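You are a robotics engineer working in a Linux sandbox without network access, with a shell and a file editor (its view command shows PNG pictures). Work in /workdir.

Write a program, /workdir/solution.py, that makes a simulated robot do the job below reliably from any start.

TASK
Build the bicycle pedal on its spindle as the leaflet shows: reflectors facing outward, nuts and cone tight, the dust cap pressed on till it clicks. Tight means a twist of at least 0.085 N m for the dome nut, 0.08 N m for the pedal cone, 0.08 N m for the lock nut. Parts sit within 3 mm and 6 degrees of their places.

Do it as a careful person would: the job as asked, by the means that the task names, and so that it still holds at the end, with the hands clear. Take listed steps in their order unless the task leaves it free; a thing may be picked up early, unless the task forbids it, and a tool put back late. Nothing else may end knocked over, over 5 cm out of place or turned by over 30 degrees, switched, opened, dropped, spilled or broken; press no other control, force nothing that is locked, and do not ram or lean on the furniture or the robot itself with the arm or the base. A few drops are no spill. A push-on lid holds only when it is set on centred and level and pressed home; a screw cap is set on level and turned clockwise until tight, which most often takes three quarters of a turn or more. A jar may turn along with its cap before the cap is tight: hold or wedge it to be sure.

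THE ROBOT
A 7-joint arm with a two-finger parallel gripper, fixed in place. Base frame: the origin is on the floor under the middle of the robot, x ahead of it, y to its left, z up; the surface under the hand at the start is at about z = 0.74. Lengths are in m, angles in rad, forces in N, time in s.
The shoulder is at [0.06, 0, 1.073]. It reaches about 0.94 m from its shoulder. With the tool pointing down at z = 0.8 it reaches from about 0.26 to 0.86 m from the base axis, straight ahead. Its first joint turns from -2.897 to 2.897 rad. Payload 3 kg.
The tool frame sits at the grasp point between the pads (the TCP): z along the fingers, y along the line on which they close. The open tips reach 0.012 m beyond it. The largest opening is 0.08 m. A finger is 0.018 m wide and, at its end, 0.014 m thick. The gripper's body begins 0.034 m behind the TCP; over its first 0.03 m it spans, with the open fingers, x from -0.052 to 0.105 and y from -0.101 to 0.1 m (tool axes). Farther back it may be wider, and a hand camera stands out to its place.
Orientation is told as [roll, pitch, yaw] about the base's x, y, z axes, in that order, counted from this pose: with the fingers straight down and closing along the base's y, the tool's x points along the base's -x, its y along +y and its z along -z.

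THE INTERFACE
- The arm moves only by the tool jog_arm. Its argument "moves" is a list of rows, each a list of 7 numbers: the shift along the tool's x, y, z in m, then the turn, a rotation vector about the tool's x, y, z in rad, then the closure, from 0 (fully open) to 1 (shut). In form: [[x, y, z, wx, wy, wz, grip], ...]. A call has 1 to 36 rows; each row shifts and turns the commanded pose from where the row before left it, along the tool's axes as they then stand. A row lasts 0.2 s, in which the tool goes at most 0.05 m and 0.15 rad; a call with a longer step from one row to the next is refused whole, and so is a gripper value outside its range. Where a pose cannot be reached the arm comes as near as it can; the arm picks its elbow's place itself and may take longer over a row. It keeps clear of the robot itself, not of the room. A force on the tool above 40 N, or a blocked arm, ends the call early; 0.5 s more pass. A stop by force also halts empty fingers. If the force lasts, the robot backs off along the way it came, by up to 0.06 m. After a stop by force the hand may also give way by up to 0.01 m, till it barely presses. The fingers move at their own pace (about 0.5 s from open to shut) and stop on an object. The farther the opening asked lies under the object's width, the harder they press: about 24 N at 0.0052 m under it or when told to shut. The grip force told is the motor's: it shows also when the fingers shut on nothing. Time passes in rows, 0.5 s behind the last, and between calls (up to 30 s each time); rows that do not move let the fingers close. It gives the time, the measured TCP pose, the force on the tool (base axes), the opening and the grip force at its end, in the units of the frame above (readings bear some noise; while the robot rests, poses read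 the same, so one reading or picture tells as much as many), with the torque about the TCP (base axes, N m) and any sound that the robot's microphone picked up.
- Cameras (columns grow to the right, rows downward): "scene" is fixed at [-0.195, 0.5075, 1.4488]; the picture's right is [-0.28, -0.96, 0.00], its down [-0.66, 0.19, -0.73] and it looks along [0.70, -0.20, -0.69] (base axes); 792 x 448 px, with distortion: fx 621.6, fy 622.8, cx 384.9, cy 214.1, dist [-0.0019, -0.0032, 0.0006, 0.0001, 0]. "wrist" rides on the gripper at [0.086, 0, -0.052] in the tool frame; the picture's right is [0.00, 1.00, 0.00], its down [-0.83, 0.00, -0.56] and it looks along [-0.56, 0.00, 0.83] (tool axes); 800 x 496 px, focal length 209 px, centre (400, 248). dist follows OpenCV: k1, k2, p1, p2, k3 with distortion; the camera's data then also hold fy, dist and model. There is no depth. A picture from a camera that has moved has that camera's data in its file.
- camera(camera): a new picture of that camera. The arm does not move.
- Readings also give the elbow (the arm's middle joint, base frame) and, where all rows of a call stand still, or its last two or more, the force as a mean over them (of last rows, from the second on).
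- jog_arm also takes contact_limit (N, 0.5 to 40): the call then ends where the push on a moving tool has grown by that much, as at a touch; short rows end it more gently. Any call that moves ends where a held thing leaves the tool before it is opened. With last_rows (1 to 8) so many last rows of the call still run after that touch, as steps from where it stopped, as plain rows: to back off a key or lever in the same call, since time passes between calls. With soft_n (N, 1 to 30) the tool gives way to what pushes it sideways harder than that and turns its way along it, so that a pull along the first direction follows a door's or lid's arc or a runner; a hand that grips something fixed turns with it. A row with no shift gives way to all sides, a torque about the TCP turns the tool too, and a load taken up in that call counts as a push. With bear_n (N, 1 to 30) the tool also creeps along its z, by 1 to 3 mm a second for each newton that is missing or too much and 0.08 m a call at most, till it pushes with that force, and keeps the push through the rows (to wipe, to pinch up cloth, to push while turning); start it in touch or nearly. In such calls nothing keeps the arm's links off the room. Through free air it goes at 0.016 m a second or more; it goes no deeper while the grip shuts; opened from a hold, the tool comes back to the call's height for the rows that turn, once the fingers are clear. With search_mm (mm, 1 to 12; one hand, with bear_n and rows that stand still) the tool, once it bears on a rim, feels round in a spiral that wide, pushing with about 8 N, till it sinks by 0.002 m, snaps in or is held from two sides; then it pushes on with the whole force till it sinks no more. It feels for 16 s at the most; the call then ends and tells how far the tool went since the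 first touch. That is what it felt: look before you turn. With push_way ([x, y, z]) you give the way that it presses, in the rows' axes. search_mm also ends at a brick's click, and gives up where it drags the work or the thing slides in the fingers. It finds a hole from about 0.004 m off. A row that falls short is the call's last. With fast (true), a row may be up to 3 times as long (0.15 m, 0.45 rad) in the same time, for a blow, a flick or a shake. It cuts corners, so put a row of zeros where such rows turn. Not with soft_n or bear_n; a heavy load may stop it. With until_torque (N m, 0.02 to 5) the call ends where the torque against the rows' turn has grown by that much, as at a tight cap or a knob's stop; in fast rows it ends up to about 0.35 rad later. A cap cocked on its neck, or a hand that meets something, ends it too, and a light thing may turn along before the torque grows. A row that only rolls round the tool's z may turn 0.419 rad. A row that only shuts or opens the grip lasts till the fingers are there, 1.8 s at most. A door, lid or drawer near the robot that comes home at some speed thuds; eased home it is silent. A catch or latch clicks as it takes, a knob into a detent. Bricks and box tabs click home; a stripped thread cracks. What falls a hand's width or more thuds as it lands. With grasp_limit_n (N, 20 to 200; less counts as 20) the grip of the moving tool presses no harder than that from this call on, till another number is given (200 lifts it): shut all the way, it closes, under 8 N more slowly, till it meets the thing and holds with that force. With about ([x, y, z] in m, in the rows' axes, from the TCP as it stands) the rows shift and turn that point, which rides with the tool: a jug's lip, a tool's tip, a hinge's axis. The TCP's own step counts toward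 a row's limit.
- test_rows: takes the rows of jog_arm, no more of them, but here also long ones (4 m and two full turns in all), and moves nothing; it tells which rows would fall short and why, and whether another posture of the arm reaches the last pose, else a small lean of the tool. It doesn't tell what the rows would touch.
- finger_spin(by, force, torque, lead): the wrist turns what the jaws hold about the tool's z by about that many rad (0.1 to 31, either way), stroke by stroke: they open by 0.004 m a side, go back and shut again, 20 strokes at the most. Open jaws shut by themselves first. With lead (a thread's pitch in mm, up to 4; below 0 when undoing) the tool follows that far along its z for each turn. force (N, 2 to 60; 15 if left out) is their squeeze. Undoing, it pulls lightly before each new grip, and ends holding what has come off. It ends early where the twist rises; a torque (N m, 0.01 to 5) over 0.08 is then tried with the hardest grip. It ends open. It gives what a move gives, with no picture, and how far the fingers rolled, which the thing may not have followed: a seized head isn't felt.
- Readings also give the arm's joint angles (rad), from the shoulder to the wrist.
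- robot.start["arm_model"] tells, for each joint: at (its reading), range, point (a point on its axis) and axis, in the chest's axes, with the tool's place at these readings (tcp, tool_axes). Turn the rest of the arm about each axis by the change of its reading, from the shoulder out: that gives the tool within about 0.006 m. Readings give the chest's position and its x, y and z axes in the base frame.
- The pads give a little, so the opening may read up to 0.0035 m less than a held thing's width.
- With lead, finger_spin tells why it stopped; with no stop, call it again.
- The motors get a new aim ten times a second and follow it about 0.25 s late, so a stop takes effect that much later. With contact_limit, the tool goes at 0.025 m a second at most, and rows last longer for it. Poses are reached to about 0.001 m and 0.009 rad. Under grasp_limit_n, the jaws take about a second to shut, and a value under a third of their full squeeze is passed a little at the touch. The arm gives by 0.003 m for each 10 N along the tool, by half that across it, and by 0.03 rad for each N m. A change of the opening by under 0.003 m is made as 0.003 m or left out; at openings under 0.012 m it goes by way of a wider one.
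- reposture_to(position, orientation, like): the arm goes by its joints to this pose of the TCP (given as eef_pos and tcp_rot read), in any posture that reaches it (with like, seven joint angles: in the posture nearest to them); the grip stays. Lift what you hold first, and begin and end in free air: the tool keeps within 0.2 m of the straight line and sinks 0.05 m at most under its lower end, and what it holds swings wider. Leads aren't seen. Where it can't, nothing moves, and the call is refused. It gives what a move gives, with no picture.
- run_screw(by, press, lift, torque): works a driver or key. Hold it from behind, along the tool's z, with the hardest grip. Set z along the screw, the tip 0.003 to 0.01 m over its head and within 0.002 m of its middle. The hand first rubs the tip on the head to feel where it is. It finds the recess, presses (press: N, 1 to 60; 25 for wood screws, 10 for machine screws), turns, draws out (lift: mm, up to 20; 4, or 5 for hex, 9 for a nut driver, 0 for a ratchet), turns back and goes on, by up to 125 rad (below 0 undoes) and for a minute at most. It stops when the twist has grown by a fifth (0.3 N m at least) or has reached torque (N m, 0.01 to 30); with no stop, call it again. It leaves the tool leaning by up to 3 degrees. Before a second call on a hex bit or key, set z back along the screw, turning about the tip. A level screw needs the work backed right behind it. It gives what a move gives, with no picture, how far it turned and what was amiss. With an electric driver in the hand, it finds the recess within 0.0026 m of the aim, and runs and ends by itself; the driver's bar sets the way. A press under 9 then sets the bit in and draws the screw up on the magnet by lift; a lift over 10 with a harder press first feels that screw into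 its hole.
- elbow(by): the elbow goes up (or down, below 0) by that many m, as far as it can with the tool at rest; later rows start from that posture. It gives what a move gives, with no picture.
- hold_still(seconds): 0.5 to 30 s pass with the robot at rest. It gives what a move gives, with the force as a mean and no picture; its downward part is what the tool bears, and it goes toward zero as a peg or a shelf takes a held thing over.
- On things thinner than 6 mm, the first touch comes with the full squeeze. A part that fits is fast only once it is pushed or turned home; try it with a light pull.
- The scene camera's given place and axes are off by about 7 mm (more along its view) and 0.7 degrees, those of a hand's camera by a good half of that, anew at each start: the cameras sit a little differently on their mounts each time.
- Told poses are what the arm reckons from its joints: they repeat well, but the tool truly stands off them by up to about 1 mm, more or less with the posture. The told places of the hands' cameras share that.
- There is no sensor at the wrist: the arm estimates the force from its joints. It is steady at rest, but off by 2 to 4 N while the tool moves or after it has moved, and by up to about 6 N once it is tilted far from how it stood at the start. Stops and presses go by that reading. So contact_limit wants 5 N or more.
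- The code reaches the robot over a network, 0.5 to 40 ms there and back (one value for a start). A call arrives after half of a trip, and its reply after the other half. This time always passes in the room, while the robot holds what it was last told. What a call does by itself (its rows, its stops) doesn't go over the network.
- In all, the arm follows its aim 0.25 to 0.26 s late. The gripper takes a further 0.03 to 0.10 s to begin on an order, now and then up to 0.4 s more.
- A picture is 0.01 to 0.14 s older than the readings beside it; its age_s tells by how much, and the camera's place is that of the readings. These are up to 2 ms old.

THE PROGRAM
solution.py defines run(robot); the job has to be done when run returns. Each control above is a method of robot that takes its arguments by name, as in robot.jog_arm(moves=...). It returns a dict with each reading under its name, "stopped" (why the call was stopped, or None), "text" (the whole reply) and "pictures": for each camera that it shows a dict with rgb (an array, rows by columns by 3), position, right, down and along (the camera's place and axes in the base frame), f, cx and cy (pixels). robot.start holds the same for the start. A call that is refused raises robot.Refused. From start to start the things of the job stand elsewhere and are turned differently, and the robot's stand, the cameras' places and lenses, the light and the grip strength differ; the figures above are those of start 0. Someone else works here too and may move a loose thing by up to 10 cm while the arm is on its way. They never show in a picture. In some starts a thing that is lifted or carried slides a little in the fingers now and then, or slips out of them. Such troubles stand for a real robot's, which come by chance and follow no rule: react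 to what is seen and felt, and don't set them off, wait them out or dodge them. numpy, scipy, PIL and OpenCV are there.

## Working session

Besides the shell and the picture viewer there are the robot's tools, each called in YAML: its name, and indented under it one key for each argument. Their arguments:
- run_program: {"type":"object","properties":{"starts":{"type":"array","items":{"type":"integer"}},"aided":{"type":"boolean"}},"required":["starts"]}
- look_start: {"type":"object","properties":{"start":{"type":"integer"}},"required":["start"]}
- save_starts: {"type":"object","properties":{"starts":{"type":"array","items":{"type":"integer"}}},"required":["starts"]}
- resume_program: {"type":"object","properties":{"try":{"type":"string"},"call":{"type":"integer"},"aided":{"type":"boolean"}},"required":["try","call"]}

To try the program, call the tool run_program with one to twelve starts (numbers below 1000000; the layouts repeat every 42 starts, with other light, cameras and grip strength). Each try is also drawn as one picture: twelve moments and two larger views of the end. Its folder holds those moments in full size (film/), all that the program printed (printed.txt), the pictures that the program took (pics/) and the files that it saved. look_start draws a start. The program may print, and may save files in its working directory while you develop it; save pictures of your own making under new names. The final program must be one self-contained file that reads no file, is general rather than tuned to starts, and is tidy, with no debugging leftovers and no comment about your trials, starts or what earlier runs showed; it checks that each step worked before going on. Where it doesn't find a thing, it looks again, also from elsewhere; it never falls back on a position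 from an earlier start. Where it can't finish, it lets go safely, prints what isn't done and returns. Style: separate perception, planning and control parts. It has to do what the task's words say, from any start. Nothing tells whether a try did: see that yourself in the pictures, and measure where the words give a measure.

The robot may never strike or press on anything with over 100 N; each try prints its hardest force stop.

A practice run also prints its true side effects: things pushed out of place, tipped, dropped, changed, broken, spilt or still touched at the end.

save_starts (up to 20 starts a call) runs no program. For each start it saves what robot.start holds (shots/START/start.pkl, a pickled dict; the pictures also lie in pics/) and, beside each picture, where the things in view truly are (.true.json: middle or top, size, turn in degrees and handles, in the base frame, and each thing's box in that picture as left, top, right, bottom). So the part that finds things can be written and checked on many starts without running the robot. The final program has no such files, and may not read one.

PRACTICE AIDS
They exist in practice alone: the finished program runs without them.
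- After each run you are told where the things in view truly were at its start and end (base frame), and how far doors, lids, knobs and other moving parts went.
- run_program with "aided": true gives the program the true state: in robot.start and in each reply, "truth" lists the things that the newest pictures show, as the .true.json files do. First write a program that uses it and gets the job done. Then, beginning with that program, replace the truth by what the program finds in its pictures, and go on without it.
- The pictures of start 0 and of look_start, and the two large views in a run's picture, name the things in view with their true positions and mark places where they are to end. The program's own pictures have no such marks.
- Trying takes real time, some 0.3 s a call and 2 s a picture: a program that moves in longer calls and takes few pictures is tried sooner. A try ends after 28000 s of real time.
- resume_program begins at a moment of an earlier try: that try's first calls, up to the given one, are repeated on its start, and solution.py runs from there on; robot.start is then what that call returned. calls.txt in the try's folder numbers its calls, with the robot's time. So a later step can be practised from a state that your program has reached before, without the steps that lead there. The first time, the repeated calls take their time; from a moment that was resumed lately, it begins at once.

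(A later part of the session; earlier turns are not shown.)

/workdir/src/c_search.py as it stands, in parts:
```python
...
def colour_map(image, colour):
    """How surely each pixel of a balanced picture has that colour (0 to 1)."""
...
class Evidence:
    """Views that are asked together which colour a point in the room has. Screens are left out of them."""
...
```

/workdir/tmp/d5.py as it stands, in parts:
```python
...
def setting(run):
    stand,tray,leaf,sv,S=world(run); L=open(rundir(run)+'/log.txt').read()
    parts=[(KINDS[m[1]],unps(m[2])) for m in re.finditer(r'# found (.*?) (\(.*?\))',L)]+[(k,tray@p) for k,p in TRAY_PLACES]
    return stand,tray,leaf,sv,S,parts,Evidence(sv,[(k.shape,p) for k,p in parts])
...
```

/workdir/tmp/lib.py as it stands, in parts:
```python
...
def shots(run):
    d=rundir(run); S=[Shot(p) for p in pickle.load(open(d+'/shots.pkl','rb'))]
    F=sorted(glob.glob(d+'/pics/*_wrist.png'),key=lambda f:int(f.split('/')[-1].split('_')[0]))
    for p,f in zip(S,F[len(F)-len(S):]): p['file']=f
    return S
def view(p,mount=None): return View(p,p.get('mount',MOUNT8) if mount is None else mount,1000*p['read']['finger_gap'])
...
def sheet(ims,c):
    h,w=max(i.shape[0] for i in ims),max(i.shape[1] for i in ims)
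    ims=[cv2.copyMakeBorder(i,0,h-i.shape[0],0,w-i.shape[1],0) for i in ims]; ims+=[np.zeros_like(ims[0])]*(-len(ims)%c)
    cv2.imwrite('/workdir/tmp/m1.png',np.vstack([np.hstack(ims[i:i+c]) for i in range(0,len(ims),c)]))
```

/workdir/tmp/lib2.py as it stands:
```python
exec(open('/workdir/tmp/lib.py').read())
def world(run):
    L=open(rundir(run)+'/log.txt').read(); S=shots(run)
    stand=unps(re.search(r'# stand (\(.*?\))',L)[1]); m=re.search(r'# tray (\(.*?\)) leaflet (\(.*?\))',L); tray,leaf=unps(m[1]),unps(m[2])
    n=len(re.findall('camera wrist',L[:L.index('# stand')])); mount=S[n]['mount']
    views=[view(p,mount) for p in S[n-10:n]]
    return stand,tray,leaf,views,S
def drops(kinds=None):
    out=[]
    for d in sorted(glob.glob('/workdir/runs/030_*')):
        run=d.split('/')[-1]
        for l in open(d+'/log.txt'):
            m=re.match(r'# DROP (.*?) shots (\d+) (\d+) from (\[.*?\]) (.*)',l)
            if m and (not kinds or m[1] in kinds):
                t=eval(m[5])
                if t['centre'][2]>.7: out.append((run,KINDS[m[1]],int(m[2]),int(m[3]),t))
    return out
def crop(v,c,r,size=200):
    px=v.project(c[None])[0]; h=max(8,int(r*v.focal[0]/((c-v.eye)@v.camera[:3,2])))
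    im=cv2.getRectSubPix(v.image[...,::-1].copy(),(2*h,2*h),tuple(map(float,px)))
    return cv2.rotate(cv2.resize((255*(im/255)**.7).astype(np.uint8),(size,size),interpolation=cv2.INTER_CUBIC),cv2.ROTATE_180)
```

```bash
cd /workdir; cat src/c_search.py
```

```text
TABLE_RGB = np.array([101, 130, 110], np.float32)
SOFTNESS = (0.05, 0.05, 0.12)
# Ranges of redness, yellowness and brightness, in a picture that is balanced on the green of the table.
COLOURS = {
    "table": [((-0.34, -0.14), (0.07, 0.27), (0.4, 1.7))],
    "steel": [((-0.11, 0.07), (-0.07, 0.11), (0.76, 9))],
    "black": [((-0.25, 0.15), (-0.07, 0.25), (-1, 0.38)), ((-0.11, 0.08), (-0.06, 0.11), (-1, 0.8))],
    "dark steel": [((-0.25, 0.15), (-0.07, 0.25), (-1, 0.42)), ((-0.11, 0.08), (-0.08, 0.11), (-1, 1.1))],
    "blue": [((-0.2, -0.03), (-0.28, -0.06), (0.2, 0.9))],
    "wood": [((0.13, 0.37), (0.16, 0.44), (0.35, 1.7))],
    "brass": [((-0.08, 0.33), (0.4, 1.0), (0.2, 9))],
    "pale brass": [((0.0, 0.15), (0.04, 0.42), (0.85, 9))],
    "orange": [((0.38, 1.5), (0.3, 1.2), (0.2, 9))],
}


def table_rgb(views):
    pixels = np.concatenate([view.image[::3, ::3].reshape(-1, 3) for view in views])
    red, green, blue = (pixels + np.float32(4)).T
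    greenish = pixels[(green > 1.13 * red) & (green > 1.1 * blue)]
    return np.median(greenish, axis=0).astype(np.float32) if len(greenish) > 100 else TABLE_RGB


def colour_map(image, colour):
    """How surely each pixel of a balanced picture has that colour (0 to 1)."""
    red, green, blue = cv2.split(image)
    level = (red + green + blue) / 3
    features = (red - green) / (level + 12), (green - blue) / (level + 12), level / float(TABLE_RGB.mean())
    return np.max([np.min([np.minimum(value - low, high - value) / soft + 0.5
                           for value, (low, high), soft in zip(features, ranges, SOFTNESS)], axis=0)
                   for ranges in COLOURS[colour]], axis=0).clip(0, 1)


def grid(centre, radius, step):
    span = np.arange(-radius, radius + step / 2, step)
    return np.stack([*np.meshgrid(span, span, indexing="ij"), np.zeros((len(span),) * 2)], -1) + centre


def blurred(level, spread):
    return cv2.GaussianBlur(level, (0, 0), spread)


def peaks(points, level, least):
    found = (level == cv2.dilate(level, np.ones((7, 7)))) & (level > least)
    return points[found][np.argsort(-level[found])]


class Evidence:
    """Views that are asked together which colour a point in the room has. Screens are left out of them."""

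    def __init__(self, views, screens=()):
        self.views = views
        self.clear = [1 - view.silhouettes(screens) for view in views]
        self.gains = {mounted: TABLE_RGB / table_rgb([view for view in views if bool(view.hand) == mounted])
                      for mounted in {bool(view.hand) for view in views}}
        self.maps = {}

    def readings(self, colour, points):
        """For each view, how surely a table of points has the colour, and how well the view shows them."""
        if colour not in self.maps:
            maps = (colour_map(view.image * self.gains[bool(view.hand)], colour) for view in self.views)
            self.maps[colour] = [np.dstack([255 * sure * clear, 255 * clear]).astype(np.uint8)
                                 for sure, clear in zip(maps, self.clear)]
        points = points.astype(np.float32)
        for view, layers in zip(self.views, self.maps[colour]):
            local = cv2.transform(points, inv(view.camera)[:3])
            depth = local[..., 2].clip(min=1)
            columns, rows = (local[..., i] / depth * float(view.focal[i]) + float(view.centre[i]) for i in (0, 1))
            sure, shown = cv2.split(cv2.remap(layers, columns, rows, cv2.INTER_LINEAR) / np.float32(255))
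            yield sure, shown, float(view.focal[0]) / depth.clip(min=150)

    def share(self, colour, points):
        """The share of the views that show the points in the colour; sharper views count more."""
        total, weight = 0, 0.05
        for sure, shown, sharpness in self.readings(colour, points):
            total, weight = total + sure * sharpness, weight + shown * sharpness
        return total / weight

    def ever(self, colour, points):
        """How surely any one view shows the points in the colour."""
        return np.max([sure * (sharpness > 0.3) for sure, _, sharpness in self.readings(colour, points)], axis=0)

    def patches(self, colour, points, least):
        """Those points of a grid where a patch some four steps wide has the colour, the surest first."""
        return peaks(points, blurred(self.share(colour, points) ** 2, 1.2), least)

    def match(self, pattern, poses):
        """How well a pattern of (points, colour, weight) fits at each of the poses."""
        return sum(weight * (self.share(colour, points @ poses[:, :3, :3].swapaxes(1, 2) + poses[:, None, :3, 3])
                             ** 2).mean(1) for points, colour, weight in pattern)

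    def search(self, pattern, centre, radius, yaws, rounds=3):
        """The best upright pose of a pattern near centre, and its match."""
        yaws, step = np.array(yaws, float), radius / 3
        spread = np.ptp(yaws) / max(len(yaws) - 1, 1)
        for _ in range(rounds):
            places = grid(centre, radius, step).reshape(-1, 3)
            poses = np.repeat([turn(z=yaw) for yaw in yaws], len(places), axis=0)
            poses[:, :3, 3] = np.tile(places, (len(yaws), 1))
            scores = self.match(pattern, poses)
            best = poses[scores.argmax()]
            centre, radius, step, spread = best[:3, 3], step, step / 2, spread / 2
            yaws = np.unique(yaw_of(best) + spread * np.arange(-2, 3))
        return best, scores.max()

    def tumble(self, pattern, pose, count=240):
        """The best pose of a pattern near a given one, however it may lean, and its match."""
        random, poses, middle = np.random.default_rng(0), pose[None], pattern[0][0].mean(0)
        for spread in 0.75 ** np.arange(9):
            steps = np.tile(np.eye(4), (count, 1, 1))
            steps[:, :3, :3] = Rotation.from_rotvec(random.normal(0, 0.3 * spread, (count, 3))).as_matrix()
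            steps[:, :3, 3] = middle - steps[:, :3, :3] @ middle + random.normal(0, 6 * spread, (count, 3))
            poses = np.r_[poses, np.resize(poses, steps.shape) @ steps]
            scores = self.match(pattern, poses)
            poses = poses[np.argsort(-scores)[:12]]
        return poses[0], scores.max()


def probes(shape, pose, near, far, count=70, tops_only=False):
    """Points over the ground whose distance from a shape lies in a range; inside, it is below zero."""
    corners = carry(pose, shape.skeleton)
    low, high = corners.min(0) - max(far, 0), corners.max(0) + max(far, 0)
    points = np.random.default_rng(0).uniform(np.r_[low[:2], max(low[2], 0)], high, (40000, 3))
    distances = shape.distance(carry(inv(pose), points))
    points = points[(distances > near) & (distances < far)]
    if tops_only:
        points = points[shape.distance(carry(inv(pose), points + [0, 0, 2.5])) > 0]
    return points[:count]


def rim(corners, margin, z=0.0, count=12):
    """Points round a rectangle, a margin outside it."""
    corners = corners + margin * np.sign(corners - corners.mean(0))
    points = np.concatenate([np.linspace(a, b, count, endpoint=False) for a, b in zip(corners, np.roll(corners, 1, 0))])
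    return np.c_[points, np.full(len(points), z)]


def stand_pattern():
    return [(probes(STAND, np.eye(4), -2, -0.5, tops_only=True), "blue", 0.5), (rim(STAND_BASE, -5, 7), "blue", 0.5),
            (rim(STAND_BASE, 8), "blue", -1.0), (rim(STAND_BASE, 12), "table", 0.3)]


def tray_pattern():
    pattern = [(rim(TRAY_BOARD, -7, 9.5), "wood", 0.7), (rim(TRAY_BOARD, 8), "wood", -0.7)]
    for kind, place in TRAY_PLACES[2:]:
        pattern.append((probes(kind.shape, place, -9, -0.5, 30), kind.colour, 0.3))
    return pattern


def leaflet_pattern():
    across, up = np.meshgrid(np.linspace(-202, 202, 16), [0.03, 0.2, 0.5, 0.8, 0.97])
    sheet = np.c_[across.ravel(), 165 * up.ravel(), 265 * up.ravel()]
    front = np.c_[across[0], np.full(16, -10), np.zeros(16)]
    sides = np.array([[222 * side, y, 0] for side in SIDES for y in (-10, 0, 10, 20)])
    return [(sheet, "steel", 0.3), (sheet[:16], "steel", 0.3), (sheet, "table", -1.0), (sheet[:16], "table", -0.5),
            (front, "table", 0.4), (sides, "table", 0.3)]


STAND_PATTERN, TRAY_PATTERN, LEAFLET_PATTERN = stand_pattern(), tray_pattern(), leaflet_pattern()


def on_table(point):
    return np.array([point[0], point[1], TABLE_Z])


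def is_ground(shape, pose):
    """Whether other things can come to rest on this one."""
    return shape in (STAND, TRAY, PLATE) and pose[2, 3] < TABLE_Z + 30


def on_ground(points, things):
    """The points, set down on the table or on whichever of the things is ground."""
    points, tops = points * [1, 1, 0], np.full(points.shape[:-1], TABLE_Z)
    for shape, pose in things:
        if is_ground(shape, pose):
            tops = np.maximum(tops, -shape.first_hit(carry(inv(pose), points), -pose[2, :3]))
    return points + tops.clip(max=TABLE_Z + 28.6)[..., None] * [0, 0, 1]


def table_top(evidence, centre):
    """The table's top round centre, as a slab without the corners that lie beyond the arm's reach."""
    points = grid(on_table(centre), 650, 10)
    green = (evidence.share("table", points) > 0.5) & (norm(points - on_table(SHOULDER), axis=-1) < 1000)
    labels = cv2.connectedComponents(cv2.morphologyEx(green.astype(np.uint8), cv2.MORPH_OPEN, np.ones((3, 3))))[1]
    largest = points[labels == 1 + np.bincount(labels[labels > 0] - 1).argmax()]
    return Shape().solid(cv2.convexHull(largest[:, :2].astype(np.float32))[:, 0].astype(float), 0, 2 * TABLE_Z)


def find_work(evidence, centre, radius):
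    """The poses of the pedal's tray, within a radius of centre, and of the stand beside it; or None."""
    seeds = evidence.patches("wood", grid(on_table(centre) + [0, 0, 10], radius, 20), 0.1)[:8]
    tray, match = best_of(evidence.search(TRAY_PATTERN, on_table(seed), 75, ALL_ROUND, 4) for seed in seeds)
    if match < 0.55:
        return None
    seeds = evidence.patches("blue", grid(on_table(tray[:3, 3]) + [0, 0, 12], 330, 12.5), 0.05)[:5]
    stand, match = best_of(evidence.search(STAND_PATTERN, on_table(seed), 30, ALL_ROUND[:12], 4) for seed in seeds)
    return (tray, stand) if match > 0.45 else None


def refined(evidence, pattern, pose):
    return evidence.search(pattern, pose[:3, 3], 12, yaw_of(pose) + np.arange(-2, 3) * 0.04)[0]


def follow_tray(tray, views):
    """The tray's pose: as it was, unless the views bear out another one much better."""
    rough = Evidence(views).search(TRAY_PATTERN, tray[:3, 3], 120, yaw_of(tray) + np.arange(-4, 5) * 0.15, 5)[0]
    poses = [fit_pose(TRAY, guess, views, ON_TABLE, COARSE) for guess in (tray, rough)]
    pose, score = best_of((pose, agreement(TRAY, pose, views)) for pose in poses)
    return pose if score > max(0.3, agreement(TRAY, tray, views) + 0.15) else tray


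def find_leaflet(evidence, stand):
    """The leaflet stands behind the work and faces the robot."""
    yaws = bearing_of(stand[:3, 3]) - pi / 2 + np.arange(-9, 10) * pi / 18
    seeds = grid(stand[:3, 3], 280, 140).reshape(-1, 3)
    rough = sorted((evidence.search(LEAFLET_PATTERN, seed, 60, yaws, 1) for seed in seeds), key=lambda pair: -pair[1])
    return best_of(evidence.search(LEAFLET_PATTERN, pose[:3, 3], 45, yaw_of(pose) + np.arange(-2, 3) * 0.08, 4)
                   for pose, _ in rough[:3])[0]


def own_points(kind, pose):
    """Points that have a part's colour from wherever they are seen. Upright steel faces only mirror the table."""
    points = probes(kind.shape, pose, -99, -0.8, 400, tops_only=kind.colour == "steel")
    return points[norm(carry(inv(pose), points)[:, :2], axis=1) > kind.bore][:70]


@lru_cache
def part_pattern(kind, rest):
    pose = kind.rests[rest]
    return [(own_points(kind, pose), kind.colour, 1.0), (probes(kind.shape, pose, 2, 5), kind.colour, -1.0)]


def surroundings(shape, pose, margin=9.0):
    """Points on the table a margin outside a shape's footprint."""
    footprint, ways = carry(pose, shape.skeleton)[:, :2], polygon(1, 32)
    return np.c_[footprint[(ways @ footprint.T).argmax(1)] + margin * ways, np.full(32, TABLE_Z)]


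def lowest(shape, pose):
    return carry(pose, shape.skeleton)[:, 2].min()


def highest(shape, pose):
    return carry(pose, shape.skeleton)[:, 2].max()


def lookalikes(kind, pose):
    """The poses in which a part fills about the same room, beginning with the given one."""
    middle = shift(*kind.shape.middle)
    spins = QUARTERS[::1 if kind is TREAD_KIND else 2] if kind.period == 2 * pi else (0,)
    poses = [pose @ middle @ turn(z=spin) @ inv(middle) for spin in spins]
    poses += [overturned(kind, other) for other in poses if kind.two_ended]
    return [shift(z=lowest(kind.shape, pose) - lowest(kind.shape, other)) @ other for other in poses]


def overturned(kind, pose):
    return pose @ shift(*kind.shape.middle) @ turn(x=pi) @ shift(*-kind.shape.middle)


@lru_cache
def ways_down(kind):
    """The directions, in a part's own axes, that may point down when it rests on level ground."""
    rests = [*kind.rests, *(overturned(kind, rest) for rest in kind.rests if kind.reversible)]
    return np.array([-(pose @ turn(z=spin))[2, :3] for rest in rests for pose in lookalikes(kind, rest)
                     for spin in np.arange(0, 2 * pi - 0.01, kind.period or 0.05)])


def laid_flat(kind, pose, things):
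    """The nearest pose in which a part rests on level ground."""
    down, shape = -pose[2, :3], kind.shape
    way = ways_down(kind)[(ways_down(kind) @ down).argmax()]
    axis = np.cross(way, down)
    swing = axis * np.arctan2(norm(axis), way @ down) / max(norm(axis), 1e-9)
    flat = pose @ shift(*shape.middle) @ turn(*swing) @ shift(*-shape.middle)
    return shift(z=on_ground(carry(flat, [shape.middle]), things)[0, 2] - lowest(shape, flat)) @ flat


def hollowness(kind, pose, views, screens):
    """Above zero if the views show a part's hollows where they should be, below zero if they show plain faces.

    A hollow is darker than the face beside it, or much lighter where the table shows through it.
    """
    local, total, weight = np.reshape(kind.hollows, (-1, 3)), 0.0, 4.0
    for view in views if len(local) else ():
        pixels = view.project(carry(pose, local))
        shown = view.frames(pixels) & ~kind.shape.hides(local, carry(inv(pose), view.eye))
        shown &= ~view.blocked(carry(pose, local), screens)
        level = sum(cv2.remap(view.image, (pixels + offset)[None].astype(np.float32), None, cv2.INTER_LINEAR)[0].mean(1)
                    for offset in polygon(0.7, 4)) + 10
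        darker = (level[1::2] - level[::2]) / (level[1::2] + level[::2])
        distinct = shown[::2] * shown[1::2] * (norm(pixels[::2] - pixels[1::2], axis=1) / 4).clip(max=1)
        total += distinct @ (np.maximum(darker, -darker - 0.15).clip(0, 0.3) - 0.13)
        weight += distinct.sum()
    return 2 * total / weight


def settle(kind, guesses, views, screens, restarts=ROUND_ABOUT):
    """The pose of a resting part that the nearest views bear out best, and its agreement with them.

    A part that is thought to be upright has to look much better upside down before that is believed.
    """
    def bonus(pose):
        faith = 0.12 if tilt_of(guesses[0]) < 0.5 else 0.03
        return hollowness(kind, pose, views, screens) + faith * (pose[:3, 2] @ guesses[0][:3, 2] > 0)

    marks = carry(guesses[0], [kind.shape.middle * [1, 1, level] for level in ((1, 0.3, 1.7) if kind.tall else (1,))])
    views = [view for view in views if view.frames(view.project(marks[0]), 8) and not all(view.blocked(marks, screens))]
    views = sorted(views, key=lambda view: norm(view.eye - marks[0]))[:4]
    if not views:
        return guesses[0], 0.0
    fit = partial(best_fit, kind.shape, views=views, things=screens, restarts=restarts, bonus=bonus,
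                  pivot=shift(*kind.shape.middle))
    if abs(guesses[0][2, 2]) > 0.999:
        level = ON_TABLE * [1, 1, 1, 1, 1, 1 if kind.period else 1e-4]
        return fit(guesses, sigma=[5, 5, 0.02, 0.01, 0.01, 0.15] if kind is REFLECTOR_KIND else level)
    pose, score = fit(guesses, sigma=[20, 20, 1.0, 0.05, 0.05, 0.5])
    flat = laid_flat(kind, pose, screens)
    if (norm(carry(flat, kind.shape.skeleton) - carry(pose, kind.shape.skeleton), axis=1).max() > 8
            or any(gap_between(kind.shape, flat, *screen) < -2 for screen in screens)):
        return pose, score
    flat, flat_score = fit([flat], sigma=ON_TABLE)
    note('  flat %.2f free %.2f' % (flat_score, score))  #D
    return (flat, flat_score) if flat_score > score - 0.12 else (pose, score)


def search_near(evidence, kind, rest, seed):
    """Where a part's pattern fits best, resting in that way on the level of the seed; and its match."""
    period = kind.period if rest == 0 else 2 * pi
    footprint = norm(carry(kind.rests[rest], kind.shape.skeleton)[:, :2], axis=1).max()
    yaws = np.arange(0, period - 0.01, pi / 12) if period else [0]
    return evidence.search(part_pattern(kind, rest), seed, 0.8 * footprint, yaws, 4)


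def standing_sightings(evidence, kind, seeds, screens):
    """(pose, merit) of whatever may be a part of that kind, upright on the bare table."""
    for seed in seeds:
        pose, match = search_near(evidence, kind, 0, on_table(seed))
        around = surroundings(kind.shape, pose)
        covered = np.any([shape.distance(carry(inv(at), around + [0, 0, 2])) < 5 for shape, at in screens], axis=0)
        bare = np.maximum(evidence.ever("table", around[None])[0], covered).mean()
        if match > 0.2 and bare > 0.55:
            guesses = [guess for guess in lookalikes(kind, pose) if tilt_of(guess) < 1]
            pose, score = settle(kind, guesses, evidence.views, screens, ROUND_ABOUT[::3])
            yield pose, match + score - 0.6 * (1 - bare)


def find_parts(views, parts, centre, table, screens):
    """Gives each of the loose parts the best sighting of its kind, if there is a convincing one."""
    evidence, found = Evidence(views, screens), []
    for kind in dict.fromkeys(part.kind for part in parts if part.lost):
        seeds = evidence.patches(kind.colour, grid(on_table(centre) + [0, 0, 5], 520, 3), 0.1)
        if len(seeds):
            bare = evidence.share("table", seeds[:, None] + np.c_[polygon(32, 16), [-5] * 16]).mean(1)
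            seeds = seeds[(bare > 0.25) & (table.distance(seeds) < 0)]
        found += [(kind, *sighting) for sighting in standing_sightings(evidence, kind, seeds, screens)]
    taken = []
    for kind, pose, merit in sorted(found, key=lambda sighting: -sighting[2]):
        part = next((part for part in parts if part.lost and part.kind is kind), None)
        middle = carry(pose, kind.shape.middle)
        if merit > CONVINCING and part and all(shape.distance(carry(inv(at), middle)) > 4 for shape, at in taken):
            part.pose, part.lost = pose, False
            taken.append((kind.shape, pose))
            note('found', kind.name, ps(pose), '%.2f' % merit)  #D


def fresh_patches(evidence, earlier, kind, ground, table):
    """Places over a grid on the ground where a part's colour shows that was not there earlier, the surest first."""
    levels = [evidence.share(kind.colour, points) ** 2 * (1 - earlier.share(kind.colour, points))
              for points in (ground + [0, 0, 4], ground + [0, 0, 18])]
    level = np.max([blurred(level, kind.width / 12) - 1.5 * blurred(level, kind.width / 3) for level in levels], axis=0)
    return peaks(ground, level * (table.distance(ground) < 5), 0.03)


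def can_rest(kind, pose, things):
    """Whether a part could stay in a pose: about flat on the ground, or leaning on something and held up from below."""
    shape, flat = kind.shape, laid_flat(kind, pose, things)
    if norm(rotvec(inv(flat) @ pose)) < 0.35 and abs(lowest(shape, flat) - lowest(shape, pose)) < 6:
        return True
    gaps, sunk = (np.array([gap_between(shape, at, *thing) for thing in things]) for at in (pose, shift(z=-6) @ pose))
    return any(gaps < 6) and (lowest(shape, pose) < TABLE_Z + 6 or any(sunk < gaps.clip(max=2) - 1.5))


def stray_sightings(evidence, earlier, kind, seeds, table, screens):
    """(pose, merit) of whatever may be a part of that kind, fallen anyhow. What was there earlier does not count."""
    def fresh(rest, pose, match):
        return match - max(0, earlier.match(part_pattern(kind, rest), pose[None])[0]), rest, pose

    def best_distinct(options):
        kept = []
        for match, rest, pose in sorted(options, key=lambda option: -option[0]):
            distinct = all(rest != other or norm((pose - at)[:2, 3]) > 8 for _, other, at in kept)
            if distinct and match > 0.1 and table.distance(pose[:3, 3]) < 0:
                kept.append((match, rest, pose))
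        return kept[:5]

    level = [fresh(rest, *search_near(evidence, kind, rest, seed)) for seed in seeds for rest in range(len(kind.rests))]
    leaning = [fresh(rest, *evidence.tumble(part_pattern(kind, rest), pose)) for _, rest, pose in level]
    for options, doubt in ((level, 0), (leaning, 0.12)):
        for match, rest, pose in best_distinct(options):
            spins = np.arange(6 if rest and kind.shape.radius < 30 else 1) * pi / 6
            guesses = [guess for spin in spins for guess in lookalikes(kind, pose @ turn(z=spin) @ kind.rests[rest])]
            pose, score = settle(kind, guesses, evidence.views, screens, ROUND_ABOUT[::3])
            note('  lead', kind.name, rest, doubt, carry(pose, kind.shape.middle).round(), 'tilt %.0f %.2f %.2f' % (np.degrees(tilt_of(pose)), match, score), can_rest(kind, pose, screens))  #D
            merit = match + score - doubt - 0.3 * (not can_rest(kind, pose, screens))
            yield overturned(kind, pose) if kind.reversible and pose[2, 2] < 0 else pose, merit


def stowed_sighting(part, tray, views, screens):
    """The pose of a part if it is at its place in the tray, and the merit of that. A fair match there is no chance."""
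    pose, score = settle(part.kind, [tray @ part.place], views, screens)
    merit = score + Evidence(views).match(part_pattern(part.kind, 0), pose[None])[0]
    return pose, merit + 0.4 * (merit > 0.7)


SEEN, SEATED, SHARP = 0.42, 0.6, 0.66           # of agreements; the last is the stand's in sharp pictures
LIKELY, CONVINCING, CERTAIN = 0.6, 0.85, 1.1    # of merits
FRAME_PLAY = np.array([0.7, 0.7, 0.3, 0.008, 0.008, 0.04])


def hold_at_rest(kind, pose, view, screens):
    """The pose, in the tool frame, of a part that the jaws have just closed on, centred and perhaps squared."""
    axis = kind.shape.middle * [0, 0, 1]
    centred = view.tool @ shift(y=-pinch(kind.shape, inv(view.tool) @ pose)[1]) @ inv(view.tool) @ pose
    guesses = [centred]
    if kind.period and abs(pose[2, 2]) > 0.95:
        askew = wrap(heading_of(view.tool) - yaw_of(pose), pi / 3 if kind is LOCK_NUT_KIND else pi / 2)
        guesses.append(centred @ turn(z=askew * np.sign(pose[2, 2])))
    axes = turn(z=heading_of(view.tool))[:3, :3]
    rocking = 0.02 if kind is REFLECTOR_KIND and pose[2, 2] > 0.95 else 0.002
    sigma = [1.5, 0.3, 0.02, 0.005, rocking, 0.1 if kind.period else 1e-4]
    seen, score = best_fit(kind.shape, guesses, [view], sigma, screens, np.outer(np.arange(-5, 6), axes[:, 0]),
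                           axes=axes, pivot=shift(*axis))
    seen = seen if score > 0.3 else guesses[-1]
    note('  at rest: off', (inv(view.tool) @ pose)[:2, 3].round(1), 'change', (inv(view.tool) @ (seen - centred))[:3, 3].round(2), np.degrees(rotvec(seen @ inv(centred))).round(1), '%.2f' % score)  #D
    return inv(view.tool) @ seen


def hold_in_flight(kind, hold, view, screens):
    """The hold anew: in the fingers a part may slide down, and a long one may swing between them."""
    long = kind.tall or kind is PLATE_KIND
    sigma = [0.15 + 2 * abs(view.tool[2, 0]), 0.15, 2.0, 0.005, 0.03 if long else 0.005, 0.04 if kind.period else 1e-4]
    guesses = [view.tool @ shift(z=4 + slide) @ turn(y=swing) @ shift(z=-4) @ hold
               for slide in np.arange(0, 9, 1.5) for swing in ((0, -0.1, 0.1) if long else (0,))]
    how = dict(things=screens, axes=view.tool[:3, :3], pivot=shift(*carry(inv(hold), [0, 0, 4])))
    kept = fit_pose(kind.shape, view.tool @ hold, [view], sigma, **how)
    seen, score = best_fit(kind.shape, guesses, [view], sigma, **how)
    seen = seen if score > agreement(kind.shape, kept, [view], screens) + 0.04 else kept
    note('  in flight: change', (inv(view.tool) @ seen - hold)[:3, 3].round(2), np.degrees(rotvec(inv(view.tool) @ seen @ inv(hold))).round(1), '%.2f %.2f <- %.2f' % (score, agreement(kind.shape, kept, [view]), agreement(kind.shape, view.tool @ hold, [view])))  #D
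    return inv(view.tool) @ seen


def colour_shares(evidence, colour, points, screens=()):
    """For each view, the share of those points that are in plain sight which have the colour."""
    shares = []
    for view, (sure, _, _) in zip(evidence.views, evidence.readings(colour, points[None])):
        free = ~view.blocked(points, screens)
        shares.append(sure[0] @ free / max(free.sum(), 5))
    return np.array(shares)


def fit_seated_reflector(seat, evidence):
    """Little of a reflector shows in its slot, so the colour over the slot tells how high it stands."""
    top = np.array([[x, y, 57.5] for x in (0, 1.5, 3) for y in (-3, 0, 3)])
    shares = np.array([colour_shares(evidence, "orange", carry(seat, top + [0, 0, rise])) for rise in range(30)])
    note('  orange', shares[0].round(2), np.round(shares.min(1)[:14:2], 2))  #D
    rise = max(0, np.argmax(np.r_[shares.min(1), 0] < 0.5) - 9)
    return seat @ shift(z=rise), 1.3 * np.sqrt(np.sort(shares[0])[-2:].prod())


def fit_seated(kind, seat, views, screens):
    """The pose of a part that is in its seat, or askew or stuck over it; and how surely it is there (0 to 1)."""
    def colouring(pose):
        return colour_shares(evidence, kind.colour, carry(pose, points), screens)

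    evidence, points = Evidence(views), own_points(kind, np.eye(4))
    if kind is REFLECTOR_KIND:
        return fit_seated_reflector(seat, evidence)
    if kind is RACE_KIND:       # the next part takes it along, so anywhere well down the spindle will do
        rises = np.arange(0, TABLE_Z + SPINDLE_TIP - seat[2, 3] - 15, 3)
        return seat, min(1, 10 * max(colouring(seat @ shift(z=rise)).min() for rise in rises))
    spins = {TREAD_KIND: np.arange(-4, 5) * 0.14, LOCK_NUT_KIND: np.arange(4) * pi / 12}.get(kind, (0,))
    sigma = [0.4, 0.4, 1.0, 0.005, 0.005, 0.08 if kind.period else 1e-4]
    fit = partial(best_fit, kind.shape, views=views, sigma=sigma, things=screens)
    down = fit([seat @ turn(z=spin) for spin in spins])
    stuck = fit([seat @ upright(0, 0, rise, spin) for rise in np.arange(2, 13, 2) for spin in spins[::2]])
    pose, score = stuck if stuck[1] > down[1] + 0.05 else down
    note('  edges %.2f %.2f' % (down[1], stuck[1]), colouring(pose).round(2))  #D
    return pose, (score + min(1, colouring(pose).mean() / 0.7)) / 2
```

```bash
cd /workdir; cat > tmp/v20.py <<'EOF'
exec(open('/workdir/tmp/lib3.py').read())
ims=[]
for run,ids,c in (('045_start3',(13,14,15),(386,464,758)),('045_start8',(27,28,29),(332,451,748))):
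    S=shots(run)
    for i in ids: ims.append(crop(view(S[i]),np.array(c,float),40,260))
for run,ids,c in (('045_start3',(13,14,15),(519,344,770)),('045_start8',(27,28,29),(461,506,773))):
    S=shots(run)
    for i in ids: ims.append(crop(view(S[i]),np.array(c,float),50,260))
sheet(ims,6)
EOF
python3 tmp/v20.py
```

```text
(no output)
```

View /workdir/tmp/m1.png

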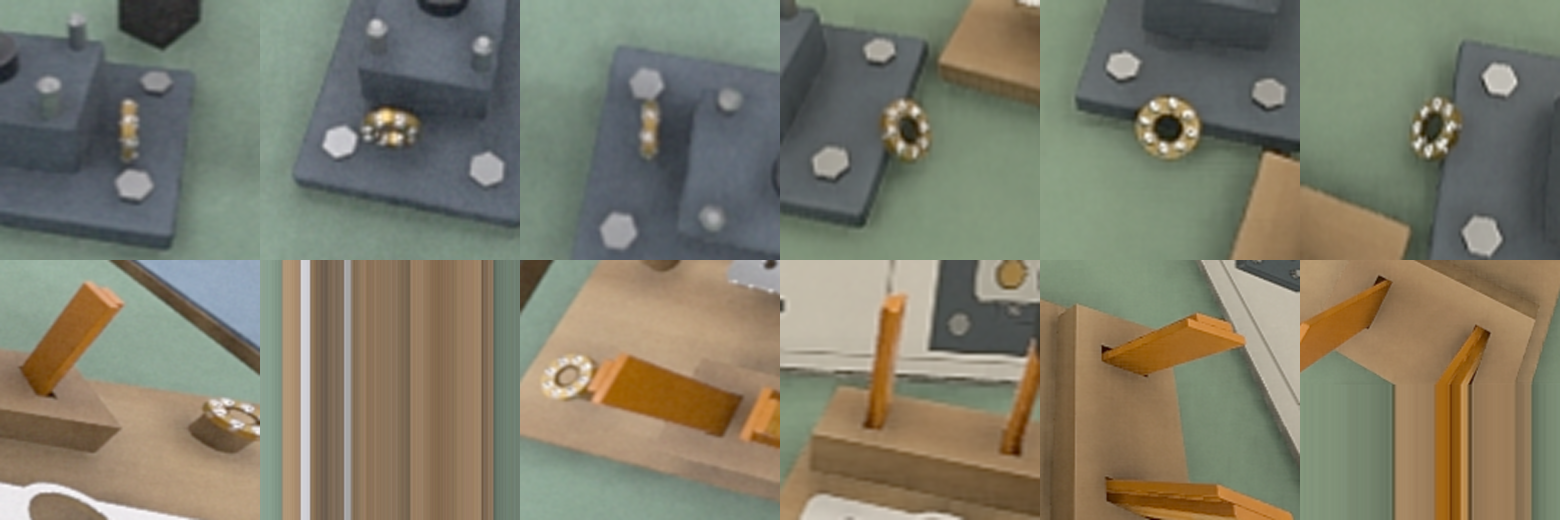

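```bash
cd /workdir; grep -l "sighting" tmp/*.py | xargs ls -lt | head -8; cat > tmp/v21.py <<'EOF'
exec(open('/workdir/tmp/lib3.py').read())
ims=[]
for run,ids in (('045_start3',(13,14,15)),('045_start8',(27,28,29))):
    S=shots(run); vs=[view(S[i]) for i in ids]; ev=Evidence(vs)
    for v in vs:
        m=colour_map(v.image*ev.gains[True],'pale brass'); im=v.image[...,::-1].astype(float)*.6; im[...,2]+=m*200; im[...,0]+=m*200
        ims.append(cv2.resize(cv2.rotate(im.clip(0,255).astype(np.uint8),cv2.ROTATE_180),None,fx=.65,fy=.65,interpolation=cv2.INTER_AREA))
sheet(ims,3)
EOF
python3 tmp/v21.py; cat src/b_fitting.py | sed -n '/^def fit_pose/,$p'
```

```text
-rw-r--r-- 1 agent agent 2052 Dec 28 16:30 tmp/c2.py
-rw-r--r-- 1 agent agent 2590 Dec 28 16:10 tmp/d5.py
-rw-r--r-- 1 agent agent  865 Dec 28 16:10 tmp/c3.py
-rw-r--r-- 1 agent agent 1450 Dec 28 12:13 tmp/b3.py
-rw-r--r-- 1 agent agent 2615 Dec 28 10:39 tmp/d4.py
-rw-r--r-- 1 agent agent  604 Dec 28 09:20 tmp/s5.py
-rw-r--r-- 1 agent agent  739 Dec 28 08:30 tmp/g3.py
def fit_pose(shape, guess, views, sigma=ON_TABLE, reaches=FINE, things=(), axes=np.eye(3), pivot=np.eye(4)):
    """Pulls a shape's edges onto those of the pictures.

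    sigma is the guess's spread along axes, and about axes through the shape's own point pivot.
    """
    basis = np.kron(np.eye(2), axes)
    total = np.zeros(6)
    for reach in (*reaches, None):
        pose = nudged(guess @ pivot, basis @ total) @ inv(pivot)
        if reach is None:
            return pose
        misses, weights, slopes = map(np.concatenate, zip(*(edge_equations(v, shape, pose, things, reach)
                                                            for v in views)))
        slopes[:, 3:6] -= np.cross((pose @ pivot - pose)[:3, 3], slopes[:, :3])
        total += robust_step(misses, weights, slopes[:, :6] @ basis, reach, np.asarray(sigma, float), total)


def agreement(shape, pose, views, things=()):
    """The share of a shape's edges that the pictures show where they should be (0 to 1)."""
    misses, weights, _ = map(np.concatenate, zip(*(edge_equations(v, shape, pose, things, 1.5) for v in views)))
    return np.sum(np.sqrt(weights) * np.exp(-(misses / 0.8) ** 2)) / max(len(misses), 25) / views[0].clarity


def best_of(results):
    return max(results, key=lambda result: result[-1], default=(None, 0.0))


def best_fit(shape, guesses, views, sigma, things=(), restarts=(), bonus=lambda pose: 0, **how):
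    """The pose that agrees best, a bonus counted in, and its agreement.

    A fit may catch on a neighbouring edge, so the best ones are begun anew, shifted by each of the restarts.
    """
    def fitted(guess, reaches):
        pose = fit_pose(shape, guess, views, sigma, reaches, things, **how)
        return pose, agreement(shape, pose, views, things) + bonus(pose)

    def leaders(count):
        return [pose for pose, _ in sorted(results, key=lambda result: -result[1])[:count]]

    results = [fitted(guess, reaches) for guess in guesses for reaches in ((5, 3.5, 2.5), (2.5, 2))]
    results += [fitted(shift(*restart) @ pose, (2.5, 2)) for pose in leaders(2) for restart in restarts]
    pose, merit = best_of(fitted(pose, FINE) for pose in leaders(4))
    return pose, merit - bonus(pose)


def fit_mount(stand, mount, views, reaches, swing):
    """Pulls the stand's pose and the hand camera's mount onto the views; returns both, and their agreement."""
    sigma = np.array([20, 20, 0.02, 1e-5, 1e-5, 0.5, 10, 10, 10, swing, swing, swing])
    total = np.zeros(12)
    for reach in (*reaches, None):
        pose, true_mount = nudged(stand, total[:6]), mount @ shift(*total[6:9]) @ turn(*total[9:])
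        for view in views:
            view.camera = view.tool @ true_mount
        if reach is None:
            return pose, true_mount, agreement(STAND, pose, views)
        misses, weights, slopes = map(np.concatenate, zip(*(edge_equations(v, STAND, pose, (), reach)
                                                            for v in views)))
        total += robust_step(misses, weights, slopes, reach, sigma, total)


def calibrate(stand, near, far):
    """Finds the stand's pose and the hand camera's true mount together, from views round the stand and from afar."""
    guesses = [CAMERA_MOUNT @ shift(x, y, z) for x in (-4, 0, 4) for y in (-4, 0, 4) for z in (-7, 0, 7)]
    rough = sorted((fit_mount(stand, mount, near, (5, 4, 3, 2.5), 3e-4) for mount in guesses), key=lambda r: -r[2])
    stand, mount, _ = best_of(fit_mount(*result[:2], near, (3, 2.5, 2, 1.5), 0.002) for result in rough[:4])
    return fit_mount(stand, mount, near + far, (2.5, 2, 2, 1.5, 1.5, 1.5), 0.01)
```

View /workdir/tmp/m1.png

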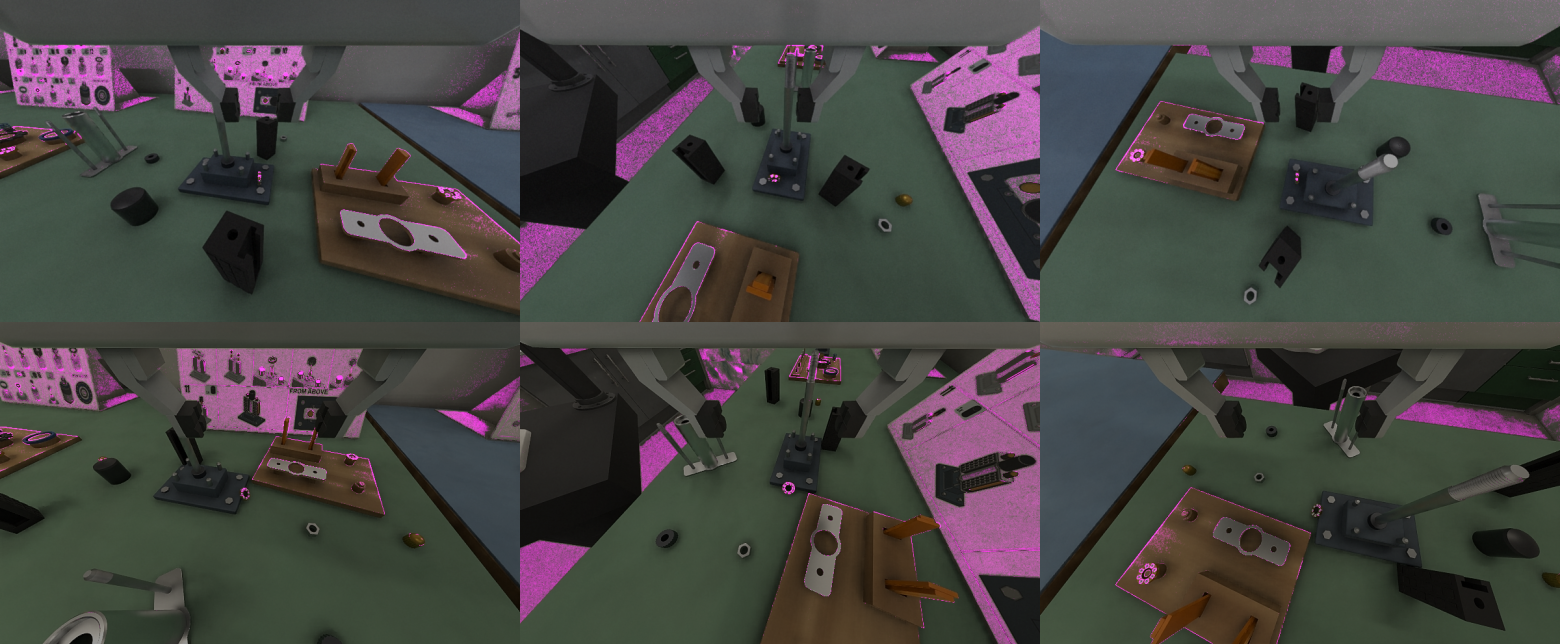

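```bash
cd /workdir; cat tmp/d5.py | cut -c1-260; cat tmp/c2.py | cut -c1-260; grep -c "SIGHTING ball race" runs/0[34]*/log.txt 2>/dev/null | grep -v ":0" | sed 's#runs/##; s#/log.txt##' | tr '\n' ' '; grep -h "DROP ball race" runs/030*/log.txt | cut -c1-200
```

```text
exec(open("/workdir/tmp/lib2.py").read())
import time
DR=drops(); cv2.setNumThreads(1)
def truth_pose(t,k): 
    c=1000*np.array(t['centre']); return c
@lru_cache(1)
def setting(run):
    stand,tray,leaf,sv,S=world(run); L=open(rundir(run)+'/log.txt').read()
    parts=[(KINDS[m[1]],unps(m[2])) for m in re.finditer(r'# found (.*?) (\(.*?\))',L)]+[(k,tray@p) for k,p in TRAY_PLACES]
    return stand,tray,leaf,sv,S,parts,Evidence(sv,[(k.shape,p) for k,p in parts])
@lru_cache(1)
def TABLE(run): return table_top(Evidence(setting(run)[3]),setting(run)[0][:3,3])
def scene(n):
    run,k,a,b,t=DR[n]; stand,tray,leaf,sv,S,parts,earlier=setting(run)
    vs=[view(S[i]) for i in range(a+1,b+1)]
    T=[1000*np.array(x['centre']) for i in range(a,b+1) for x in S[i]['truth']]
    still=[(kk.shape,p) for kk,p in parts if any(norm(carry(p,kk.shape.middle)-c)<4 for c in T) and norm(carry(p,kk.shape.middle)-1000*np.array(t['centre']))>4]
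    return vs,stand,tray,leaf,still,earlier
def who(p,k,run,b,stand):
    m=carry(p,k.shape.middle); x=min(setting(run)[4][b]['truth'],key=lambda x:norm(1000*np.array(x['centre'])-m)); d=norm(1000*np.array(x['centre'])-m)
    return (x['name'] if d<30 else '')+str(carry(inv(stand),m).round().astype(int))
def test(n):
    run,k,a,b,t=DR[n]; vs,stand,tray,leaf,still,earlier=scene(n); fx=[(STAND,stand),(TRAY,tray)]
    NOTES.clear(); t0=time.time(); c=1000*np.array(t['centre'])
    ev=Evidence(vs,still+[(LEAFLET,leaf)]); table=TABLE(run); seeds=fresh_patches(ev,earlier,k,on_ground(grid(c+[20,-25,0],130,3),fx),table)[:8]
    R=sorted(stray_sightings(ev,earlier,k,seeds,table,fx+still),key=lambda r:-r[1])
    near=[r for r in R if norm(carry(r[0],k.shape.middle)-c)<25]; far=[r for r in R if norm(carry(r[0],k.shape.middle)-c)>=25]
    same=[1000*np.array(x['centre']) for x in setting(run)[4][b]['truth'] if x['name']==t['name']]
    false=[r for r in far if all(norm(carry(r[0],k.shape.middle)-q)>25 for q in same)]
    s='%2d %-9s z%d t%3d | '%(n,k.name,c[2]-740,t['tilt'])
    if near:
        p,m=near[0]; s+='merit %.2f err %.1f tilt %3.0f yaw %4.0f/%4.0f'%(m,norm(carry(p,k.shape.middle)-c),np.degrees(tilt_of(p)),np.degrees(yaw_of(p)),t['yaw'])+('' if can_rest(k,p,fx+still) else ' NOREST')
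    else: s+='MISSED'
    print(s,'| false %.2f %s'%((false[0][1],who(false[0][0],k,run,b,stand)) if false else (0,'')),'%.0fs'%(time.time()-t0),flush=True)
    return near[0][0] if near else None
if __name__=='__main__':
    ns=eval(sys.argv[1]); out={}
    for n in ns:
        out[n]=test(n)
        if len(sys.argv)>2: print('\n'.join(NOTES))
    pass
exec(open('/workdir/tmp/lib3.py').read())
import time
def case(run,kind,pose,pedal):
    shop,S=shop_of(run)
    gone={FRAME_KIND:(FRAME_KIND,),REFLECTOR_KIND:(FRAME_KIND,TREAD_KIND)}[kind]
    shop.parts=[p for p in shop.parts if p.kind not in gone]
    if kind is REFLECTOR_KIND: shop.parts.pop(3)
    obs=shop.obstacles()+([(FRAME,shop.stand@shift(z=38.5)),(TREAD,shop.stand@upright(28,0,41.3)),(TREAD,shop.stand@upright(-28,0,41.3,pi))] if pedal else [])
    room=Room(obs,shop.evidence); part=Part(kind,pose)
    print(run,'stand',ps(shop.stand),'tray',ps(shop.tray),'leaf',ps(shop.leaflet))
    for name,G in (('erect',list(erecting_grasps(kind,pose))),('rescue',list(rescuing_grasps(kind,pose,room)))):
        R=[(c,g) for c,g in G if reachable(g.tool)]
        print(' ',name,len(G),'reachable',len(R),'best reach left',max([reach_left(g.tool) for c,g in G],default=None))
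        for c,g in sorted(R,key=lambda o:o[0]+room.cost(o[1]))[:4]:
            print('    c %.1f room %.1f land %.1f lean %.0f twist %.0f w %.0f'%(c,room.cost(g),least_landing_cost(kind,pose,g),np.degrees(lean_of(g.tool[2,:3])),np.degrees(twist_of(g.tool)),g.width),clearances(g.tool,g.gap,obs).round()[:14])
    t=time.time(); print(' moving',next(moving_grasps(part,room.free_spots(pose[:3,3]),room),None) is not None,time.time()-t)
    return shop,room,part
if __name__=='__main__':
    S=shots('037_start63')
    shop,S=shop_of('037_start63'); ii,m=list(events('037_start63','accept frame'))[-1]
    part=[p for p in shop.parts if p.kind is FRAME_KIND][0]; part.lost=True
    pose,m=shop.sighting(part,[view(S[i]) for i in ii],np.array([558,657,740.])); print(pose.round(2),m); np.save('tmp/f63.npy',pose)
    case('037_start63',FRAME_KIND,pose,False)
    shop,S=shop_of('037_start55'); ii,m=list(events('037_start55','accept reflector'))[-1]
    part=shop.parts[3]; part.lost=True
    pose,m=shop.sighting(part,[view(S[i]) for i in ii],np.array([521,552,740.])); print(pose.round(2),m); np.save('tmp/r55.npy',pose)
    case('037_start55',REFLECTOR_KIND,pose,True)
033_start20:1 033_start22:1 033_start25:4 033_start28:2 034_start20:1 034_start21:1 035_start21:6 036_start79:6 036_start81:1 036_start83:3 037_start54:30 037_start63:2 037_start66:1 037_start72:2 037_start75:6 042_start84:2 042_start99:2 045_start27:3 045_start3:13 045_start8:9 # DROP ball race shots 48 51 from [501. 569. 926.] {'name': 'pedal ball race', 'centre': [0.551, 0.521, 0.768], 'size': [0.019, 0.019, 0.005], 'yaw': -69.0, 'tilt': 0, 'foot_top_z': [0.766, 0.771]}
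# DROP ball race shots 55 58 from [537. 472. 928.] {'name': 'pedal ball race', 'centre': [0.573, 0.426, 0.755], 'size': [0.019, 0.019, 0.005], 'yaw': -32.0, 'tilt': 17, 'foot_top_z': [0.749, 0.761]}
# DROP ball race shots 62 65 from [371. 587. 902.] {'name': 'pedal ball race', 'centre': [0.426, 0.641, 0.742], 'size': [0.019, 0.019, 0.005], 'yaw': -26.0, 'tilt': 180, 'foot_top_z': [0.74, 0.745]}
# DROP ball race shots 76 79 from [454. 440. 927.] {'name': 'pedal ball race', 'centre': [0.499, 0.415, 0.752], 'size': [0.019, 0.019, 0.005], 'yaw': 87.0, 'tilt': 180, 'foot_top_z': [0.75, 0.755]}
# DROP ball race shots 35 38 from [ 520. -403.  928.] {'name': 'pedal ball race', 'centre': [0.466, -0.46, 0.752], 'size': [0.019, 0.019, 0.005], 'yaw': -104.0, 'tilt': 0, 'foot_top_z': [0.75, 0.755]}
# DROP ball race shots 84 87 from [ 450. -537.  927.] {'name': 'pedal ball race', 'centre': [0.426, -0.576, 0.752], 'size': [0.019, 0.019, 0.005], 'yaw': 53.0, 'tilt': 180, 'foot_top_z': [0.75, 0.755]
# DROP ball race shots 64 67 from [534. 315. 928.] {'name': 'pedal ball race', 'centre': [0.535, 0.283, 0.752], 'size': [0.019, 0.019, 0.005], 'yaw': -16.0, 'tilt': 180, 'foot_top_z': [0.75, 0.755]}
# DROP ball race shots 85 88 from [508. 399. 927.] {'name': 'pedal ball race', 'centre': [0.587, 0.349, 0.752], 'size': [0.019, 0.019, 0.005], 'yaw': -161.0, 'tilt': 180, 'foot_top_z': [0.75, 0.755]}
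# DROP ball race shots 27 30 from [299. 640. 901.] {'name': 'pedal ball race', 'centre': [0.331, 0.57, 0.742], 'size': [0.019, 0.019, 0.005], 'yaw': 16.0, 'tilt': 0, 'foot_top_z': [0.74, 0.745]}
# DROP ball race shots 55 58 from [433. 547. 927.] {'name': 'pedal ball race', 'centre': [0.485, 0.523, 0.752], 'size': [0.019, 0.019, 0.005], 'yaw': -17.0, 'tilt': 180, 'foot_top_z': [0.75, 0.755]}
# DROP ball race shots 62 65 from [371. 516. 902.] {'name': 'pedal ball race', 'centre': [0.37, 0.515, 0.772], 'size': [0.019, 0.019, 0.005], 'yaw': -55.0, 'tilt': 0, 'foot_top_z': [0.77, 0.775]}
# DROP ball race not seen [444. 359. 928.]
```

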